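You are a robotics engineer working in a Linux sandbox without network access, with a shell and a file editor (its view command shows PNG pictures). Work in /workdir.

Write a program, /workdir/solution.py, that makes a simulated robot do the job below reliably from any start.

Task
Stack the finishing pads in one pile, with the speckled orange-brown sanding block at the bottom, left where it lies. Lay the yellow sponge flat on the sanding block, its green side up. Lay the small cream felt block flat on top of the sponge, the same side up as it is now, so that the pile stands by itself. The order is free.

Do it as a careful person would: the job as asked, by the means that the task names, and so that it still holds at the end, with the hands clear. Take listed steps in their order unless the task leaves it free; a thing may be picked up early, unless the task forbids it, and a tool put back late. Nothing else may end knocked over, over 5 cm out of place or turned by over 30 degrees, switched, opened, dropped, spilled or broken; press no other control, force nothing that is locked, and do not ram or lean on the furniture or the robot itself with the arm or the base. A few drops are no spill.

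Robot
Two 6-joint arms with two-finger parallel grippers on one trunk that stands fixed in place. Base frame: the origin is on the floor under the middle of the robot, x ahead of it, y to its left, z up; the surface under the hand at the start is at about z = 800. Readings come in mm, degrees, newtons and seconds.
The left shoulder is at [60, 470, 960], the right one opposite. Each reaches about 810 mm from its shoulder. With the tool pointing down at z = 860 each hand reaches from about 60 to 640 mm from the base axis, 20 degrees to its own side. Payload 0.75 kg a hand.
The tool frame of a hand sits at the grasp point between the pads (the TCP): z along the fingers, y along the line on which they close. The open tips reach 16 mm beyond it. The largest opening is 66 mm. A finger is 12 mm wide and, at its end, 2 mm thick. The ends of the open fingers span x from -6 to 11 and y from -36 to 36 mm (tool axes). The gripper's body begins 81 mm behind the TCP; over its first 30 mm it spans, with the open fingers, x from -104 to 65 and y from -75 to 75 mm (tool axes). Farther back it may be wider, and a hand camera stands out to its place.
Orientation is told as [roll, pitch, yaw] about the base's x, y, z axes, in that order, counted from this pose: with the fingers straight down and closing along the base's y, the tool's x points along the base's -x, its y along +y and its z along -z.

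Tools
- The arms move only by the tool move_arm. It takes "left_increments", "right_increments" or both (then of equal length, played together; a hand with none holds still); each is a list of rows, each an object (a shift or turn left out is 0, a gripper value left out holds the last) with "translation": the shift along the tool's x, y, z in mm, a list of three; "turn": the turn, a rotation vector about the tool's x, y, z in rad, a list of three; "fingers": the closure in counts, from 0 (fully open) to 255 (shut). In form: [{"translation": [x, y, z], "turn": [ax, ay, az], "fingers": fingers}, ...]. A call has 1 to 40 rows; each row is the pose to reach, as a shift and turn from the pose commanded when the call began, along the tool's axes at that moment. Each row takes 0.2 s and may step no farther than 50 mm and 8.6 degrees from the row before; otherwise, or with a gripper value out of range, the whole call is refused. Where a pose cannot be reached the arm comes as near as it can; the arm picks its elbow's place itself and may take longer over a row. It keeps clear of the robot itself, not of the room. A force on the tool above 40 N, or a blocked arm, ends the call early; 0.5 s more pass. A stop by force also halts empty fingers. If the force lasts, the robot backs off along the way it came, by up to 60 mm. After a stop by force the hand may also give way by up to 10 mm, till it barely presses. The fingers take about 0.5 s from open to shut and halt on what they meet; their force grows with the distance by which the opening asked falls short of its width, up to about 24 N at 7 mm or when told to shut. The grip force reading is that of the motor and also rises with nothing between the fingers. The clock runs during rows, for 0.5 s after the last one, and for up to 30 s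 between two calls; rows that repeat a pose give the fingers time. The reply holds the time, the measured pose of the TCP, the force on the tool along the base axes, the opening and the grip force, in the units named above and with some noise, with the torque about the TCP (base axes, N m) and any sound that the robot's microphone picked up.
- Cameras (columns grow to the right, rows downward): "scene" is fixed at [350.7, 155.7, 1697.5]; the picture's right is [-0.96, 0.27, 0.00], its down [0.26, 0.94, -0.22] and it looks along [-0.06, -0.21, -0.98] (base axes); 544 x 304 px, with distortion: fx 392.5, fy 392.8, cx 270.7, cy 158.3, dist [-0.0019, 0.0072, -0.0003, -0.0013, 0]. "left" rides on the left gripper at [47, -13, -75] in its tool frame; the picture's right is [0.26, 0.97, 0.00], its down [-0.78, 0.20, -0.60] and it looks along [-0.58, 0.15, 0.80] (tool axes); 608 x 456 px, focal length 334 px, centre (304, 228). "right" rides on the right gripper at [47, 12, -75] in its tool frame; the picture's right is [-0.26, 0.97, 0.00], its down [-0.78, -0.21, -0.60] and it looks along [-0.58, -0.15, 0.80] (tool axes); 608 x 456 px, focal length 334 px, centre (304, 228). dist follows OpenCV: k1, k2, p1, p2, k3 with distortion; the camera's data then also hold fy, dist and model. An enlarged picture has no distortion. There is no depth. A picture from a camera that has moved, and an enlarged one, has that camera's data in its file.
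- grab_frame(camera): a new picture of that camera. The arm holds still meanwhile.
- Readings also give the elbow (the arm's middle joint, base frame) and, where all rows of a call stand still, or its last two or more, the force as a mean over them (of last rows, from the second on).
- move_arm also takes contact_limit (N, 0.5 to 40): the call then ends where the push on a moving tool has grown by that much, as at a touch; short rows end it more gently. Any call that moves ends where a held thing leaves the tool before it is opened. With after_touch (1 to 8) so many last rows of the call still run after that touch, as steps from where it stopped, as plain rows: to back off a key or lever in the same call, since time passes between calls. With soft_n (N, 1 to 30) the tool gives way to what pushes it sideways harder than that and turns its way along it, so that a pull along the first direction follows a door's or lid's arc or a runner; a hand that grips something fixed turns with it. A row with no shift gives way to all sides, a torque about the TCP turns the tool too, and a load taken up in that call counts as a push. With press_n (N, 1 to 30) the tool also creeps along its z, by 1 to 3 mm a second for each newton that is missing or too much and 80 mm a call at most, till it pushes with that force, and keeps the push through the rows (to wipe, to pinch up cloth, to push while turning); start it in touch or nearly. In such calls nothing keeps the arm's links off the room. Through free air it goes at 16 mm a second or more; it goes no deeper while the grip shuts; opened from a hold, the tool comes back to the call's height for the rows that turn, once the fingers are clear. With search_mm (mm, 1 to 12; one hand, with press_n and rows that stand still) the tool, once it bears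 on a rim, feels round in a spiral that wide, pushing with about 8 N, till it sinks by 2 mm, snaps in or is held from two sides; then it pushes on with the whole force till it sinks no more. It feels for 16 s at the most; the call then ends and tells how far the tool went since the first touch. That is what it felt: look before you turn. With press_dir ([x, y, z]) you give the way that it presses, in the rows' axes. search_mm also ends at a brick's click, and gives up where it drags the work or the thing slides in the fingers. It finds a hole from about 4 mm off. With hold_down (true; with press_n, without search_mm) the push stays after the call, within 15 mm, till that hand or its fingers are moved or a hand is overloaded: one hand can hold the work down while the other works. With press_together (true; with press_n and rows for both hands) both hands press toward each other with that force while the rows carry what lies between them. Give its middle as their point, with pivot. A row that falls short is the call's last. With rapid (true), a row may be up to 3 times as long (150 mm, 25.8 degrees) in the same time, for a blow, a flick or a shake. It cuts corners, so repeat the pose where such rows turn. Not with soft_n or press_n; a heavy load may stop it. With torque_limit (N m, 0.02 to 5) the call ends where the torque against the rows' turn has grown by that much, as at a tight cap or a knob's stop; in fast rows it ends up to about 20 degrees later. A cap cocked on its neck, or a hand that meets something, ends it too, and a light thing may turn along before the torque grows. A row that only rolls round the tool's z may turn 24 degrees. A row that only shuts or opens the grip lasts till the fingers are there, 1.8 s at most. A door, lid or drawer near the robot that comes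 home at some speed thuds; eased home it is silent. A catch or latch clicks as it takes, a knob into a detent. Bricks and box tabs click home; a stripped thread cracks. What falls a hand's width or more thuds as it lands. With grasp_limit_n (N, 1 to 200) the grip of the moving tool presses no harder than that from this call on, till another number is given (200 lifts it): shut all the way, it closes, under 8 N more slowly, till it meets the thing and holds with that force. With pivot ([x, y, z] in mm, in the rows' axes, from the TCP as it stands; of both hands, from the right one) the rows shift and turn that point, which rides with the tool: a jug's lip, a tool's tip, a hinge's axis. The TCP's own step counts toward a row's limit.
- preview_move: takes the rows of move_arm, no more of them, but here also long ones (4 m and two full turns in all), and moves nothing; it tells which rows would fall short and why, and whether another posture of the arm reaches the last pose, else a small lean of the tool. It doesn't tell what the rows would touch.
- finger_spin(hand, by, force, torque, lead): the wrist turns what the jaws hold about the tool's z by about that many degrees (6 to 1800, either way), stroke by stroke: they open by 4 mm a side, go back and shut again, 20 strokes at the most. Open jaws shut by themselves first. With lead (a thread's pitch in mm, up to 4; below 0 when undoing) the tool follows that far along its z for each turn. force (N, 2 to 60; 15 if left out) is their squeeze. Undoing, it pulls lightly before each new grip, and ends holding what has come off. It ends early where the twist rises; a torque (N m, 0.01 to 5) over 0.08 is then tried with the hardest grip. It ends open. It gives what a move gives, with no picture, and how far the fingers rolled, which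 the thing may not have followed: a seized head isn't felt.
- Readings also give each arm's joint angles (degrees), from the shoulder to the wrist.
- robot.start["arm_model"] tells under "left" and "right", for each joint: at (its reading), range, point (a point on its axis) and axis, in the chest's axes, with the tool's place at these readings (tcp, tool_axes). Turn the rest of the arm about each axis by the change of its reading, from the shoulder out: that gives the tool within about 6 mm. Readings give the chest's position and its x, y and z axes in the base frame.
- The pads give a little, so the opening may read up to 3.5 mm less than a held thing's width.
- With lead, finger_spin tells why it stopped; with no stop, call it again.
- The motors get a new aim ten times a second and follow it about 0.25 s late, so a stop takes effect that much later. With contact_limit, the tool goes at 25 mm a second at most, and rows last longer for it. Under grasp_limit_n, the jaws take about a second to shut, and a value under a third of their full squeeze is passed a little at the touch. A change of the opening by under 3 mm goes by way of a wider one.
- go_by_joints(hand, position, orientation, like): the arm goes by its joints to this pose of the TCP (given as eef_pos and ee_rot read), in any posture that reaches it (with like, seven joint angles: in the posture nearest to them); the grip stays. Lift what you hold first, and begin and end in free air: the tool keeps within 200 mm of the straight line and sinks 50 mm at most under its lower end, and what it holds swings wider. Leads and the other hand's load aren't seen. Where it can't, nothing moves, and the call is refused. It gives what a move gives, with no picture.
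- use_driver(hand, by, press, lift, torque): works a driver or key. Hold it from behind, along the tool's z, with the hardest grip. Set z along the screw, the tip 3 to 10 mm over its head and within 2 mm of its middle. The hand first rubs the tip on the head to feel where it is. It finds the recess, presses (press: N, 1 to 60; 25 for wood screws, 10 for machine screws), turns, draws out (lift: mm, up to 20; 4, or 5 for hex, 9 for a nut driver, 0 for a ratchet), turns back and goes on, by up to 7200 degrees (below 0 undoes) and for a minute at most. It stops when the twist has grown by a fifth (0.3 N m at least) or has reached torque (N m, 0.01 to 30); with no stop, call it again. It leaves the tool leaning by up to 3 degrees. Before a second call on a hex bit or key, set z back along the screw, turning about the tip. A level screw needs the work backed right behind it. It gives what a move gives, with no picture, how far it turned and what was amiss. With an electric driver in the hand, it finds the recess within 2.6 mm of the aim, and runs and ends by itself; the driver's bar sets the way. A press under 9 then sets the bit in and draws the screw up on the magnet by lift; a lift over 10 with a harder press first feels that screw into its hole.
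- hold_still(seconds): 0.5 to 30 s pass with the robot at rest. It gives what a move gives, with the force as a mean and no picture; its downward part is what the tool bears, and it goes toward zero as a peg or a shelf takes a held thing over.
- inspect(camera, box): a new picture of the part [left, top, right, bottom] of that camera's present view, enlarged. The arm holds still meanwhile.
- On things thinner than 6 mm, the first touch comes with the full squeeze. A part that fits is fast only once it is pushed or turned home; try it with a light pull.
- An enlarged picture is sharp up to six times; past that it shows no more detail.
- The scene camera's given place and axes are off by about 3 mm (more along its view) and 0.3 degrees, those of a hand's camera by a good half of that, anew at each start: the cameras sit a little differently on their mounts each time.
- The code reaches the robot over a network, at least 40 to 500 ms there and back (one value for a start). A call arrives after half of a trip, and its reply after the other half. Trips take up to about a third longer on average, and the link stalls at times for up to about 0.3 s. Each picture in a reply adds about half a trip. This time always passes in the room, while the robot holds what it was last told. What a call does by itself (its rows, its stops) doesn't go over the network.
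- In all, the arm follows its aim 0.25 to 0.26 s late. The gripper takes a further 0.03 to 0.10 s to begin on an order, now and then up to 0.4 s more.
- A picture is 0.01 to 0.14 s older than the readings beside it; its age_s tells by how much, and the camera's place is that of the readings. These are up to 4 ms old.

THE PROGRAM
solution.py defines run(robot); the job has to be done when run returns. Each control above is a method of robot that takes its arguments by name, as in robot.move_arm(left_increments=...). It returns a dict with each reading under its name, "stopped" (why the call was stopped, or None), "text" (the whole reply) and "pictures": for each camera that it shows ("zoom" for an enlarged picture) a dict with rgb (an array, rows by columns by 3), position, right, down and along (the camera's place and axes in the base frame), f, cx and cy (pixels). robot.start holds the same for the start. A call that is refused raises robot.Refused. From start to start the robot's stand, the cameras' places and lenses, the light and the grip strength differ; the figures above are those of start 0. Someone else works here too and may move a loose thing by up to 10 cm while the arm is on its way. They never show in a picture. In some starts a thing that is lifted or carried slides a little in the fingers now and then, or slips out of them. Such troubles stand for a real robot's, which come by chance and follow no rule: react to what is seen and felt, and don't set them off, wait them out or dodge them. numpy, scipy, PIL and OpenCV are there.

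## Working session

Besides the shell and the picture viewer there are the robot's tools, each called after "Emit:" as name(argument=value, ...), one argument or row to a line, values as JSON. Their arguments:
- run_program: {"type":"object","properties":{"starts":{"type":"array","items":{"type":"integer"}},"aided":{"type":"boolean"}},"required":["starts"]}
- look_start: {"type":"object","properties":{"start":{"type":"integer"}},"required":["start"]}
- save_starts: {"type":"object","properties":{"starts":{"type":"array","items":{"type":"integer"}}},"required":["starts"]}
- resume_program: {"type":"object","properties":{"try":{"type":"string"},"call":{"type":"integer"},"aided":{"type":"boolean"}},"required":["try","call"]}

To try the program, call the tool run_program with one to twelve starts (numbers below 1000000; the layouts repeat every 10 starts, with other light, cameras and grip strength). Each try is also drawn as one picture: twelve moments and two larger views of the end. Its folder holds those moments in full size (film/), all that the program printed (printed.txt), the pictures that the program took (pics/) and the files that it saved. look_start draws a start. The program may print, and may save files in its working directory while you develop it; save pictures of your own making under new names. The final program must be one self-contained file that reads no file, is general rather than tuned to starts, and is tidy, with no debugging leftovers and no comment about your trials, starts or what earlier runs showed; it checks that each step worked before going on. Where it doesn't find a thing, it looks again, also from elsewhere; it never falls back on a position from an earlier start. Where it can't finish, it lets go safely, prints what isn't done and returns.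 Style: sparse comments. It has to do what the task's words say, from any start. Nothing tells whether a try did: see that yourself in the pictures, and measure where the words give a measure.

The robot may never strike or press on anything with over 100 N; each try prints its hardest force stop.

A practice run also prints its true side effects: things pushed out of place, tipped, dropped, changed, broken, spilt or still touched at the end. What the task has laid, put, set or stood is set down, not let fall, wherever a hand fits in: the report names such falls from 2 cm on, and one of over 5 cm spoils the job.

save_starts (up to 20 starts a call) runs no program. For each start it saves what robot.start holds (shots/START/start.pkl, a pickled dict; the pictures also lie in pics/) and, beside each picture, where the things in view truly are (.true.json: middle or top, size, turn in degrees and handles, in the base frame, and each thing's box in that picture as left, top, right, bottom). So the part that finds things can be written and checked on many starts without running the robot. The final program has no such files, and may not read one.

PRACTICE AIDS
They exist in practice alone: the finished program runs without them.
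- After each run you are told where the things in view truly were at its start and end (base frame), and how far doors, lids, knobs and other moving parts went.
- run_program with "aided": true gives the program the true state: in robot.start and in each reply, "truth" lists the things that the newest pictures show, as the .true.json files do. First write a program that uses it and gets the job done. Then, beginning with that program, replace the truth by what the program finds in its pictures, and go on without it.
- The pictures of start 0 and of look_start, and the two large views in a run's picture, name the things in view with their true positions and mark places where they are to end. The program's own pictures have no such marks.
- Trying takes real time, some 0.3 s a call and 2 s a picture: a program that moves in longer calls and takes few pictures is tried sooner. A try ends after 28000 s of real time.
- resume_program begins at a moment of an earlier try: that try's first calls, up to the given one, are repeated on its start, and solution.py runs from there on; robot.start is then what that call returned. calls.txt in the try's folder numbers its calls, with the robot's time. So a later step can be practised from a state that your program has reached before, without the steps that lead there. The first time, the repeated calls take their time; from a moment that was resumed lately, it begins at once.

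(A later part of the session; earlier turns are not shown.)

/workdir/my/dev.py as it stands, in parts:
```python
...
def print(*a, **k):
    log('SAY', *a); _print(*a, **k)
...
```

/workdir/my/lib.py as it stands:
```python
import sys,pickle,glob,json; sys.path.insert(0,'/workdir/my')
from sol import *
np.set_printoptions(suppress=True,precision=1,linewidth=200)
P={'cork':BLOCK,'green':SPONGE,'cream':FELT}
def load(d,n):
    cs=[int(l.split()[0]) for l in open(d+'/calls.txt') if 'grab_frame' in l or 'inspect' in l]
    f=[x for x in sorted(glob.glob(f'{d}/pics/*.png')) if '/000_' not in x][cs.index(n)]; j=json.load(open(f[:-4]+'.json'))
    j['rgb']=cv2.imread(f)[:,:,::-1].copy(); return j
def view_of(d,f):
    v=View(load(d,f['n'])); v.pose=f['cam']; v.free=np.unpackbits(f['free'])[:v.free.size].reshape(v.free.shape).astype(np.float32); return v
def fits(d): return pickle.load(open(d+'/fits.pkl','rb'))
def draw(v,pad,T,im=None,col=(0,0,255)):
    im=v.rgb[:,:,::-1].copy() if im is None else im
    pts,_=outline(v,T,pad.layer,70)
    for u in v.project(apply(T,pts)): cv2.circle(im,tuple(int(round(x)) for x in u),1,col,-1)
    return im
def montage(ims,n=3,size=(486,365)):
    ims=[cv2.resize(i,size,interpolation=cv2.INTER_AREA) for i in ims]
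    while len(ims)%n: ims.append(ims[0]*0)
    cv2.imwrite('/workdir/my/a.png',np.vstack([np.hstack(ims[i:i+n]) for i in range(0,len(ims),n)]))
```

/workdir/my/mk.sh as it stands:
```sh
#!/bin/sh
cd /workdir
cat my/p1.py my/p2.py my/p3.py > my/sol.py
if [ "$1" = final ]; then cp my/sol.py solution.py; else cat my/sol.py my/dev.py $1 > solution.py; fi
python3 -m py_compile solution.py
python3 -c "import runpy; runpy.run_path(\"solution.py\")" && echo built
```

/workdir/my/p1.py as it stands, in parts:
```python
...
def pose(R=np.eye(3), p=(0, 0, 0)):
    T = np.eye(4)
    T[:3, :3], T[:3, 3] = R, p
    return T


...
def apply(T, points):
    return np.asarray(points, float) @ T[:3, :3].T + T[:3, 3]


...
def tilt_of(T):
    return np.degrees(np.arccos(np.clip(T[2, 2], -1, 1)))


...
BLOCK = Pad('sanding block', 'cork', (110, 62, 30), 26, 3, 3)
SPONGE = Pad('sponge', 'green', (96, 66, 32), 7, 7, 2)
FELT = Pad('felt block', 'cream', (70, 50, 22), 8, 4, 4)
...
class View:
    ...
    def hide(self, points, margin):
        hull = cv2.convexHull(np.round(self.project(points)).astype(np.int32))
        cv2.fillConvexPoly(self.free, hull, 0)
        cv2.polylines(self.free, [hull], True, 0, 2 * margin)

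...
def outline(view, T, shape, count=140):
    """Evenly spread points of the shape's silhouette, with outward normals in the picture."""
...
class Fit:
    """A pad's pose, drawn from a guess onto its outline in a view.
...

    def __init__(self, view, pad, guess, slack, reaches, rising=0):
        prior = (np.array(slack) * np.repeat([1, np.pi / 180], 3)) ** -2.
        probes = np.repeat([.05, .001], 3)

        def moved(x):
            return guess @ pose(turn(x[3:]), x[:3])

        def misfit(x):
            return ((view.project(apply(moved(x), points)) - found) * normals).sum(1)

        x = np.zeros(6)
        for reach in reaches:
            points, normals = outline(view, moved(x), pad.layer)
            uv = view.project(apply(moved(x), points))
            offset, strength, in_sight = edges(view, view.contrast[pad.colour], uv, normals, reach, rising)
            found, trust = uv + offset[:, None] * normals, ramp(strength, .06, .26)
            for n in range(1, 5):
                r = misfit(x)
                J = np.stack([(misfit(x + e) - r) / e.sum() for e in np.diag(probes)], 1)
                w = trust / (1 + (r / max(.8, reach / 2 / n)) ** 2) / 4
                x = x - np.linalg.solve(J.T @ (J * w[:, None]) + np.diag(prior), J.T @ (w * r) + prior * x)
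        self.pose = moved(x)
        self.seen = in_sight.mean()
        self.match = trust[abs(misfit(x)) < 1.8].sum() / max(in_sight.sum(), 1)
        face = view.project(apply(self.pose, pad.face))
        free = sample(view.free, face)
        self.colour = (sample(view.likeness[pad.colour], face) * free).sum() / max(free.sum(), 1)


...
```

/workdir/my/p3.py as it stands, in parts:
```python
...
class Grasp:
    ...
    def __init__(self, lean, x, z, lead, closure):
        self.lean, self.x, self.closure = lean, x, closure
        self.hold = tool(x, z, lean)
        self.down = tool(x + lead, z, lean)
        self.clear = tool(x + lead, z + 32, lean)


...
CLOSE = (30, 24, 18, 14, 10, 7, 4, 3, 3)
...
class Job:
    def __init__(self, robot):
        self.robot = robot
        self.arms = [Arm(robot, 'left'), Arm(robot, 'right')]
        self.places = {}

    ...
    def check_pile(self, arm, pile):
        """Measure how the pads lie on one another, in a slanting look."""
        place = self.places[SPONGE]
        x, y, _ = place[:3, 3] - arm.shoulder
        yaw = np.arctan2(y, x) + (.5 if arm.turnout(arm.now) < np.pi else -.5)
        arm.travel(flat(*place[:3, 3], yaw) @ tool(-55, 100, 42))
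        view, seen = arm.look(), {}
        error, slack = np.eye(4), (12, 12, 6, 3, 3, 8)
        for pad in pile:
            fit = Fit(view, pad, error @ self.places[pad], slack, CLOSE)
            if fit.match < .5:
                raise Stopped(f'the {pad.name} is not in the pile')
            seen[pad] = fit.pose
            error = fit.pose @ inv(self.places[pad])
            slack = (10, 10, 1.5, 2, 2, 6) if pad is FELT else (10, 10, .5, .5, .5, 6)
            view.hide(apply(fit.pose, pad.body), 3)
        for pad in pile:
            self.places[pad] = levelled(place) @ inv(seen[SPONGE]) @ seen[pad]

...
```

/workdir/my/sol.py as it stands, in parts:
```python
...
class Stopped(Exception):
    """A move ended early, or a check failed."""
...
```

Emit:
run_program(
  starts=[1,5,6],
  aided=true,
)

```text
start 1: the program ran to its end; ended at 92 s after 59 calls; force stops 0; side effects: none; picture: runs/014_start1/film.png
truly, at the start (base frame, mm): sponge middle [485.0, -230.0, 816.0]; sanding block middle [485.0, -50.0, 815.0], turned -90.0 degrees; hard felt polishing block middle [485.0, 130.0, 811.0], turned -90.0 degrees; battery pack middle [575.0, -456.0, 826.0], turned -90.0 degrees; pine scrap middle [640.0, -330.0, 809.0], turned -20.0 degrees; left long clamp screw handle middle [701.0, 182.0, 852.0], turned to 0.0 degrees (shut -3888.0, open 216.0); right long clamp screw handle middle [706.0, -127.0, 852.0], turned to -0.0 degrees (shut -3024.0, open 1080.0); left long clamp clutch tab middle [739.0, 217.0, 853.0], turned to -0.0 degrees (shut 0.0, open 9.0)
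truly, at the end (base frame, mm): sponge middle [485.0, -50.0, 846.0]; sanding block middle [485.0, -50.0, 815.0], turned -90.0 degrees; hard felt polishing block middle [484.0, -49.0, 873.0], turned -83.0 degrees; battery pack middle [575.0, -456.0, 826.0], turned -90.0 degrees; pine scrap middle [640.0, -330.0, 809.0], turned -20.0 degrees; driver trigger middle [674.0, -472.0, 826.0], slid to -0.0 (shut 0.0, open 8.0)
truly, parts that move: left long clamp screw handle turns from -3888 (shut) to 216 (open) degrees: 0 at the start, 0 to 0 on the way, 0 at the end; right long clamp screw handle turns from -3024 (shut) to 1080 (open) degrees: -0 at the start, -0 to -0 on the way, -0 at the end; left long clamp clutch tab turns from 0 (shut) to 9 (open) degrees: -0 at the start, -0 to -0 on the way, -0 at the end; driver trigger slides from 0 (shut) to 8 (open) mm: -0 at the start, -0 to -0 on the way, -0 at the end; right long clamp clutch tab turns from 0 (shut) to 9 (open) degrees: -0 at the start, -0 to -0 on the way, -0 at the end; right long clamp sliding jaw slides from 68 (shut) to 1000 (open) mm: 871.4 at the start, 871.4 to 871.4 on the way, 871.4 at the end; right long clamp swivel pad slides from -21 (shut) to 8 (open) mm: -0 at the start, -0 to -0 on the way, -0 at the end; left long clamp sliding jaw slides from 68 (shut) to 1000 (open) mm: 876.5 at the start, 876.5 to 876.5 on the way, 876.5 at the end
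The pile stands.

start 5: the program ran to its end; ended at 90 s after 59 calls; force stops 0; side effects: none; picture: runs/014_start5/film.png
truly, at the start (base frame, mm): sponge middle [435.0, -230.0, 816.0]; sanding block middle [435.0, -50.0, 815.0], turned -90.0 degrees; hard felt polishing block middle [435.0, 130.0, 811.0], turned -90.0 degrees; battery pack middle [525.0, -456.0, 826.0], turned -90.0 degrees; pine scrap middle [590.0, -330.0, 809.0], turned -20.0 degrees; left long clamp screw handle middle [651.0, 182.0, 852.0], turned to 0.0 degrees (shut -3888.0, open 216.0); right long clamp screw handle middle [656.0, -127.0, 852.0], turned to -0.0 degrees (shut -3024.0, open 1080.0); cordless driver middle [618.0, -460.0, 826.0], turned -90.0 degrees; driver trigger middle [625.0, -472.0, 826.0], slid to -0.0 (shut 0.0, open 8.0); right long clamp clutch tab middle [700.0, -177.0, 853.0], turned to -0.0 degrees (shut 0.0, open 9.0); left long clamp clutch tab middle [689.0, 217.0, 853.0], turned to -0.0 degrees (shut 0.0, open 9.0); right long clamp sliding jaw middle [715.0, -191.0, 853.0], slid to 871.4 (shut 68.0, open 1000.0); left long clamp sliding jaw middle [704.0, 234.0, 853.0], slid to 876.5 (shut 68.0, open 1000.0); left long clamp swivel pad middle [758.0, 176.0, 852.0], slid to 0.0 (shut -27.0, open 2.0); driver chuck middle [665.0, -540.0, 826.0], turned to 0.0 degrees (shut 0.0, open 360.0)
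truly, at the end (base frame, mm): sponge middle [436.0, -50.0, 846.0]; sanding block middle [435.0, -50.0, 815.0], turned -90.0 degrees; hard felt polishing block middle [438.0, -48.0, 873.0], turned -90.0 degrees; battery pack middle [525.0, -456.0, 826.0], turned -90.0 degrees; pine scrap middle [590.0, -330.0, 809.0], turned -20.0 degrees; driver trigger middle [625.0, -472.0, 826.0], slid to -0.0 (shut 0.0, open 8.0); cordless driver middle [618.0, -460.0, 826.0], turned -90.0 degrees; left long clamp screw handle middle [651.0, 182.0, 852.0], turned to 0.0 degrees (shut -3888.0, open 216.0)
truly, parts that move: left long clamp screw handle turns from -3888 (shut) to 216 (open) degrees: 0 at the start, 0 to 0 on the way, 0 at the end; right long clamp screw handle turns from -3024 (shut) to 1080 (open) degrees: -0 at the start, -0 to -0 on the way, -0 at the end; driver trigger slides from 0 (shut) to 8 (open) mm: -0 at the start, -0 to -0 on the way, -0 at the end; right long clamp clutch tab turns from 0 (shut) to 9 (open) degrees: -0 at the start, -0 to -0 on the way, -0 at the end; left long clamp clutch tab turns from 0 (shut) to 9 (open) degrees: -0 at the start, -0 to -0 on the way, -0 at the end; right long clamp sliding jaw slides from 68 (shut) to 1000 (open) mm: 871.4 at the start, 871.4 to 871.4 on the way, 871.4 at the end; left long clamp sliding jaw slides from 68 (shut) to 1000 (open) mm: 876.5 at the start, 876.5 to 876.5 on the way, 876.5 at the end; left long clamp swivel pad slides from -27 (shut) to 2 (open) mm: 0 at the start, 0 to 0 on the way, 0 at the end
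The pile stands.

start 6: the program ran to its end; ended at 104 s after 59 calls; force stops 0; side effects: none; picture: runs/014_start6/film.png
truly, at the start (base frame, mm): sponge middle [435.0, -180.0, 816.0]; sanding block middle [435.0, 0.0, 815.0], turned -90.0 degrees; hard felt polishing block middle [435.0, 180.0, 811.0], turned -90.0 degrees; battery pack middle [525.0, -406.0, 826.0], turned -90.0 degrees; pine scrap middle [590.0, -280.0, 809.0], turned -20.0 degrees; left long clamp screw handle middle [651.0, 232.0, 852.0], turned to 0.0 degrees (shut -3888.0, open 216.0); right long clamp screw handle middle [656.0, -77.0, 852.0], turned to -0.0 degrees (shut -3024.0, open 1080.0); cordless driver middle [618.0, -410.0, 826.0], turned -90.0 degrees; driver trigger middle [624.0, -422.0, 826.0], slid to -0.0 (shut 0.0, open 8.0); right long clamp clutch tab middle [700.0, -127.0, 853.0], turned to -0.0 degrees (shut 0.0, open 9.0); right long clamp sliding jaw middle [715.0, -142.0, 853.0], slid to 871.4 (shut 68.0, open 1000.0); left long clamp clutch tab middle [689.0, 267.0, 853.0], turned to -0.0 degrees (shut 0.0, open 9.0); left long clamp sliding jaw middle [704.0, 284.0, 853.0], slid to 876.5 (shut 68.0, open 1000.0)
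truly, at the end (base frame, mm): sponge middle [436.0, 0.0, 846.0]; sanding block middle [435.0, 0.0, 815.0], turned -90.0 degrees; hard felt polishing block middle [436.0, 1.0, 873.0], turned -91.0 degrees; battery pack middle [525.0, -406.0, 826.0], turned -90.0 degrees; pine scrap middle [590.0, -280.0, 809.0], turned -20.0 degrees; driver trigger middle [624.0, -422.0, 826.0], slid to -0.0 (shut 0.0, open 8.0); cordless driver middle [618.0, -410.0, 826.0], turned -90.0 degrees; pine block with screws middle [555.0, -650.0, 819.0], turned -90.0 degrees; driver chuck middle [665.0, -491.0, 826.0], turned to 0.0 degrees (shut 0.0, open 360.0)
truly, parts that move: left long clamp screw handle turns from -3888 (shut) to 216 (open) degrees: 0 at the start, 0 to 0 on the way, 0 at the end; right long clamp screw handle turns from -3024 (shut) to 1080 (open) degrees: -0 at the start, -0 to -0 on the way, -0 at the end; driver trigger slides from 0 (shut) to 8 (open) mm: -0 at the start, -0 to -0 on the way, -0 at the end; right long clamp clutch tab turns from 0 (shut) to 9 (open) degrees: -0 at the start, -0 to -0 on the way, -0 at the end; right long clamp sliding jaw slides from 68 (shut) to 1000 (open) mm: 871.4 at the start, 871.4 to 871.4 on the way, 871.4 at the end; left long clamp clutch tab turns from 0 (shut) to 9 (open) degrees: -0 at the start, -0 to -0 on the way, -0 at the end; left long clamp sliding jaw slides from 68 (shut) to 1000 (open) mm: 876.5 at the start, 876.5 to 876.5 on the way, 876.5 at the end; driver chuck turns from 0 (shut) to 360 (open) degrees: 0 at the start, 0 to 0 on the way, 0 at the end
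The pile stands.
```

```bash
cd /workdir; for s in 1 5 6; do echo == $s; grep -E "miss|PILE|check|transfer|truth|SAY|STOP" runs/014_start$s/out.txt | cut -c1-140; done; python3 my/show.py runs/014_start1 $(grep check_pile runs/014_start1/out.txt | awk '{print $1}' | uniq) $(grep "transfer green" runs/014_start1/out.txt | awk '{print $1}' | uniq)
```

```text
== 1
 12  26.3    miss right pick [ 1.3  1.6 -0.5] [-0.3  0.1  0.1] stretch 464
 17  31.9       truth sponge [484.0, -231.0, 816.0]   [829, 803, 829, 829]
 18  33.5       truth sponge [485.0, -231.0, 838.0]   [850, 826, 852, 850]
 20  37.3       truth sponge [485.0, -74.0, 860.0]   [871, 873, 849, 847]
 21  37.3 transfer cork  m1.00 s0.30 c1.00 at [486. -50. 815.] d [ 0.   0.1 -0.2] [-0.   0.   0.2] err [ 1. -0. -0.]
 22  39.5       truth sponge [485.0, -50.0, 855.0]   [866, 868, 844, 842]
 24  41.2       truth sponge [486.0, -50.0, 847.0]   [859, 858, 835, 835]
 25  43.0       truth sponge [485.0, -50.0, 846.0]   [859, 859, 859, 859]
 27  47.0    miss right transfer [-1.   0.7  2.4] [ 0.2  0.2 -0.4] stretch 575
 29  49.2 check_pile green m1.00 s1.00 c1.00 at [486. -49. 842.] d [ 1.9 -0.  -2. ] [-0.7  0.4 -0.2] err [ 1.  1. -4.]
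 29  49.2 check_pile cork  m1.00 s0.24 c0.00 at [486. -52. 813.] d [-3.1 -0.2  0. ] [-0.  0. -0.] err [ 1. -2. -2.]
 29  49.2 PILE green [ 0.2  2.5 29.4] tilt 0.0 true [ 0.  0. 31.]
 44  70.8    miss left pick [-1.  -1.7 -0.2] [-0.   0.2  0.1] stretch 472
 45  72.2       truth hard f [483.0, 130.0, 811.0] -90.0 0 []
 46  73.8       truth hard f [484.0, 130.0, 833.0] -90.0 1 []
 48  78.4       truth hard f [506.0, -49.0, 892.0] -82.0 0 []
 48  78.4    miss left transfer [1.8 2.4 1.6] [ 0.3 -0.3  0.1] stretch 585
 49  78.4 transfer green m1.00 s0.36 c1.00 at [489. -43. 852.] d [-0.2 -0.8 -1.2] [ 0.   0.1 -0.1] err [4. 7. 6.]
 50  80.3       truth hard f [485.0, -48.0, 884.0] -82.0 1 []
 50  80.3    miss left transfer [ 1.6  0.2 -1.3] [ 0.5 -0.3 -0.1] stretch 566
 52  82.1       truth hard f [484.0, -49.0, 878.0] -83.0 1 []
 53  83.3       truth hard f [484.0, -49.0, 873.0] -83.0 0 []
 57  88.1 check_pile cream m0.95 s1.00 c1.00 at [492. -38. 881.] d [-4.9  3.7  2.3] [ 0.4 -4.9  0.4] err [ 8. 11.  8.]
 57  88.1 check_pile green m0.73 s0.71 c1.00 at [494. -44. 852.] d [ 3.8  1.5 -1.9] [0.2 1.  1.3] err [9. 6. 6.]
 57  88.1 check_pile cork  m0.80 s0.25 c1.00 at [493. -41. 815.] d [15.5 -1.7  0. ] [-0.  -0.  -0.5] err [8. 9. 0.]
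 57  88.1 PILE green [ 1.3 -5.5 36.8] tilt 0.0 true [ 0.  0. 31.]
 57  88.1 PILE cream [-1.1  3.8 29.2] tilt 1.0 true [-1.  1. 27.]
 59  92.3 SAY The pile stands.
== 5
 12  25.3    miss right pick [-1.5  0.6 -1.3] [ 0.2 -0.2  0. ] stretch 436
 14  27.2    miss right pick [-0.4 -2.9 -0.8] [-0.3 -0.2 -0.2] stretch 429
 17  30.7       truth sponge [434.0, -231.0, 816.0]   [803, 829, 829, 829]
 18  32.3       truth sponge [435.0, -230.0, 837.0]   [848, 826, 826, 848]
 20  36.0       truth sponge [434.0, -74.0, 861.0]   [872, 874, 849, 873]
 21  36.0 transfer cork  m0.98 s0.34 c1.00 at [440. -57. 820.] d [ 0.3  0.4 -0.3] [-0.   0.   0.1] err [ 5. -7.  5.]
 22  38.1       truth sponge [435.0, -48.0, 855.0]   [867, 869, 844, 867]
 24  39.8       truth sponge [437.0, -50.0, 847.0]   [859, 860, 835, 859]
 24  39.8    miss right transfer [ 1.4 -1.4 -0.6] [ 0.1 -0.1 -0.1] stretch 538
 25  41.2       truth sponge [436.0, -50.0, 846.0]   [859, 859, 859, 859]
 26  43.1    miss right transfer [-2.3  1.3  0.6] [ 0.1  0.2 -0. ] stretch 548
 29  47.3 check_pile green m1.00 s1.00 c1.00 at [444. -54. 846.] d [ 4.  -2.6 -3.9] [-0.8  0.8 -1.2] err [ 8. -4.  0.]
 29  47.3 check_pile cork  m1.00 s0.24 c0.00 at [443. -57. 816.] d [-3.8 -0.1  0. ] [0.  0.  0.3] err [ 8. -7.  1.]
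 29  47.3 PILE green [ 1.4  2.3 30.4] tilt 0.0 true [ 1.  0. 31.]
 44  68.4    miss left pick [-2.4 -1.5 -1.1] [-0.2 -0.2  0.1] stretch 444
 45  69.8       truth hard f [432.0, 129.0, 812.0] -90.0 0 []
 46  71.3       truth hard f [431.0, 129.0, 833.0] -90.0 0 []
 48  75.9       truth hard f [458.0, -49.0, 888.0] -89.0 3 []
 48  75.9    miss left transfer [ 3.2  4.2 -0. ] [ 0.4 -0.6 -0.4] stretch 583
 49  75.9 transfer green m0.96 s0.20 c1.00 at [437. -48. 850.] d [ 0.7 -0.5  0.5] [-0.  -0.  -0.2] err [1. 2. 4.]
 50  77.9       truth hard f [438.0, -49.0, 887.0] -90.0 2 []
 52  79.6       truth hard f [438.0, -47.0, 878.0] -90.0 2 []
 52  79.6    miss left transfer [ 2.3  1.4 -0.5] [ 0.2 -0.2 -0.3] stretch 567
 53  81.0       truth hard f [438.0, -48.0, 873.0] -90.0 0 []
 54  82.1    miss left transfer [ 2.  -0.9  6. ] [0.4 0.5 0.1] stretch 567
 55  84.1    miss left transfer [ 0.2  2.3 -3.3] [-0.4 -0.5 -0.1] stretch 575
 57  85.7 check_pile cream m0.96 s1.00 c1.00 at [442. -41. 878.] d [-5.   2.1  1.3] [-0.7 -4.7  0.6] err [4. 7. 5.]
 57  85.7 check_pile green m0.54 s1.00 c1.00 at [441. -47. 851.] d [ 2.6  1.8 -1. ] [ 0.3 -0.2  1. ] err [5. 3. 5.]
 57  85.7 check_pile cork  m0.91 s0.24 c0.91 at [438. -44. 820.] d [18.6  5.6  0. ] [-0.  -0.1 -0.9] err [3. 6. 5.]
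 57  85.7 PILE green [ 2.8 -5.7 30.7] tilt 0.0 true [ 1.  0. 31.]
 57  85.7 PILE cream [ 0.7  4.  27.5] tilt 0.4 true [ 2.  2. 27.]
 59  89.8 SAY The pile stands.
== 6
 14  30.9    miss right pick [-0.7 -1.2 -1.5] [ 0.4 -0.3  0.4] stretch 447
 16  33.7    miss right pick [0.8 1.4 1.9] [-0.3  0.2  0.2] stretch 439
 18  37.0       truth sponge [436.0, -181.0, 837.0]   [847, 826, 826, 847]
 20  41.2       truth sponge [434.0, -25.0, 860.0]   [871, 848, 849, 873]
 20  41.2    miss right transfer [-1.7 -0.4 -1.4] [ 0.2 -0.1  0. ] stretch 545
 21  41.2 transfer cork  m1.00 s0.31 c1.00 at [436.  -2. 811.] d [-0.3 -0.4 -0.1] [-0.   0.  -0.1] err [ 1. -2. -4.]
 22  43.8       truth sponge [435.0, 0.0, 856.0]   [866, 843, 845, 868]
 24  45.9       truth sponge [436.0, 0.0, 848.0]   [859, 835, 837, 860]
 25  47.9       truth sponge [436.0, 0.0, 846.0]   [859, 859, 859, 859]
 29  54.6 check_pile green m1.00 s1.00 c1.00 at [435.   2. 838.] d [ 4.9  2.  -4.3] [-0.8  0.4 -0.3] err [-1.  2. -8.]
 29  54.6 check_pile cork  m1.00 s0.24 c0.00 at [435.  -1. 807.] d [-3.2 -0.2  0. ] [0.  0.  0.4] err [-0. -1. -8.]
 29  54.6 PILE green [ 1.1  2.5 31. ] tilt 0.0 true [ 1.  0. 31.]
 46  82.7       truth hard f [434.0, 179.0, 833.0] -90.0 0 []
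 48  87.6       truth hard f [453.0, -2.0, 889.0] -91.0 1 []
 49  87.6 transfer green m0.96 s0.19 c1.00 at [434.  -0. 846.] d [0.4 0.2 0.2] [-0.  -0.  -0.2] err [-2. -0.  0.]
 50  90.0       truth hard f [435.0, 2.0, 885.0] -91.0 1 []
 52  92.2       truth hard f [436.0, 1.0, 877.0] -91.0 1 []
 53  93.7       truth hard f [436.0, 1.0, 873.0] -91.0 0 []
 54  95.1    miss left transfer [ 2.1 -0.2  2.9] [ 0.2  0.1 -0.2] stretch 548
 57  99.2 check_pile cream m0.95 s1.00 c1.00 at [437.   5. 876.] d [-5.   2.   3.1] [-1.  -5.2 -0.2] err [1. 4. 3.]
 57  99.2 check_pile green m0.91 s0.81 c1.00 at [438.   0. 847.] d [ 1.7  1.8 -2.8] [-1.7  1.6  0.5] err [2. 0. 1.]
 57  99.2 check_pile cork  m0.82 s0.24 c0.00 at [436.   2. 811.] d [9.4 1.7 0. ] [-0.  -0.   0.1] err [ 1.  2. -4.]
 57  99.2 PILE green [-0.  -4.3 35.5] tilt 0.0 true [ 1.  0. 31.]
 57  99.2 PILE cream [-1.7  2.6 28.7] tilt 2.3 true [ 0.  1. 27.]
 59 103.4 SAY The pile stands.
```

```bash
cd /workdir && cat > my/t11.py <<'E'
from lib import *
ims=[]
for d,n in (('runs/014_start1',29),('runs/014_start1',57),('runs/014_start5',57),('runs/014_start6',57),('runs/014_start5',49),('runs/014_start6',49)):
    im=None
    for f in fits(d):
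        if f['n']==n:
            v=view_of(d,f); im=draw(v,P[f['pad']],f['pose'],im,{'cork':(255,0,0),'green':(0,255,255),'cream':(0,0,255)}[f['pad']])
    ims.append(im[0:300,110:510] if n!=49 else im)
montage(ims)
E
python3 my/t11.py
```

```text
(no output)
```

View /workdir/my/a.png

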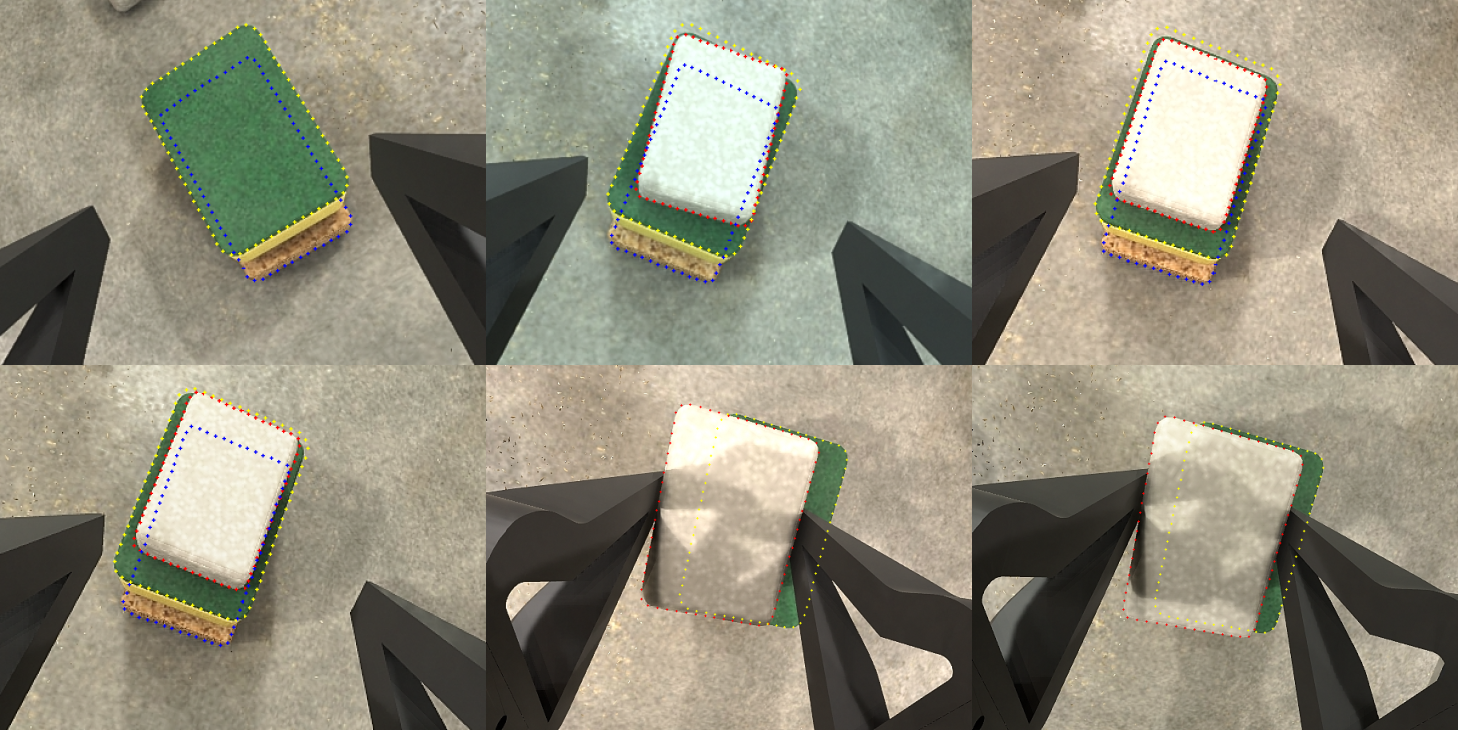

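```bash
cd /workdir && python3 - <<'E'
s=open('my/p1.py').read()
s=s.replace("def __init__(self, view, pad, guess, slack, reaches, rising=0):","def __init__(self, view, pad, guess, slack, reaches, rising=False, whole=False):")
s=s.replace("outline(view, moved(x), pad.layer)","outline(view, moved(x), pad.body if whole else pad.layer)")
open('my/p1.py','w').write(s)
s=open('my/p3.py').read()
s=s.replace("error @ self.places[pad], slack, CLOSE)","error @ self.places[pad], slack, CLOSE, whole=pad is not SPONGE)").replace("if fit.match < .5:\n                raise Stopped(f'the {pad.name} is not in the pile')","if fit.match < .4:\n                raise Stopped(f'the {pad.name} is not in the pile')")
open('my/p3.py','w').write(s)
E
my/mk.sh; cat > my/t12.py <<'E'
from lib import *
import sys
for d in sys.argv[1:]:
    F=[f for f in fits(d) if f['who']=='check_pile']
    for n in sorted({f['n'] for f in F}):
        G=[f for f in F if f['n']==n]; v=view_of(d,G[0])
        # undo the chained corrections to get the remembered places
        places={}; err=np.eye(4)
        for f in G:
            places[f['pad']]=inv(err)@f['guess']; err=f['pose']@inv(places[f['pad']])
        for whole in (0,1):
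            v=view_of(d,G[0]); err=np.eye(4); slack=(12,12,6,3,3,8); out=[]; last=None
            for f in G:
                pad=P[f['pad']]; fit=Fit(v,pad,err@places[f['pad']],slack,CLOSE,whole=pad is FELT or (whole and pad is BLOCK))
                err=fit.pose@inv(places[f['pad']]); slack=(10,10,1.5,2,2,6) if pad is FELT else (10,10,.5,.5,.5,6)
                v.hide(apply(fit.pose,pad.body),3)
                out.append('%s m%.2f s%.2f t%.1f'%(f['pad'],fit.match,fit.seen,tilt_of(fit.pose)))
                if last is not None: out.append(str(last[0][:3,3]-fit.pose[:3,3]-(np.subtract(last[1]['centre'],f['truth']['centre']))))
                last=(fit.pose,f['truth'])
            print(d[5:],n,whole,*out)
E
python3 my/t12.py runs/014*
```

```text
built
014_start1 29 0 green m1.00 s1.00 t0.8 cork m1.00 s0.24 t0.8 [-0.2  2.7 -1.6]
014_start1 29 1 green m1.00 s1.00 t0.8 cork m1.00 s0.24 t0.8 [-0.5  2.3 -1.6]
014_start1 57 0 cream m1.00 s1.00 t1.2 green m1.00 s0.61 t1.4 [-0.1  0.8  2.4] cork m0.91 s0.24 t1.4 [ 0.7 -1.2  5.8]
014_start1 57 1 cream m1.00 s1.00 t1.2 green m1.00 s0.61 t1.4 [-0.1  0.8  2.4] cork m0.88 s0.24 t1.4 [ 1.3 -0.6  5.8]
014_start5 29 0 green m1.00 s1.00 t1.1 cork m1.00 s0.24 t1.2 [ 0.   2.7 -0.6]
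014_start5 29 1 green m1.00 s1.00 t1.1 cork m1.00 s0.24 t1.1 [ 0.3  2.2 -0.6]
014_start5 57 0 cream m1.00 s1.00 t1.2 green m0.71 s0.79 t0.3 [-0.8  1.   1.1] cork m1.03 s0.23 t0.3 [ 1.1 -1.4 -0.3]
014_start5 57 1 cream m1.00 s1.00 t1.2 green m0.71 s0.79 t0.3 [-0.8  1.   1.1] cork m1.03 s0.23 t0.3 [ 1.  -1.  -0.3]
014_start6 29 0 green m1.00 s1.00 t0.9 cork m1.00 s0.24 t0.9 [-0.3  2.7 -0. ]
014_start6 29 1 green m1.00 s1.00 t0.9 cork m0.97 s0.24 t0.9 [0.2 2.3 0. ]
014_start6 57 0 cream m1.00 s1.00 t0.7 green m1.00 s0.79 t1.2 [-0.6  0.   1.9] cork m0.88 s0.24 t1.2 [ 0.7 -0.7  4.5]
014_start6 57 1 cream m1.00 s1.00 t0.7 green m1.00 s0.79 t1.2 [-0.6  0.   1.9] cork m0.91 s0.23 t1.2 [-0.4 -0.2  4.5]
```

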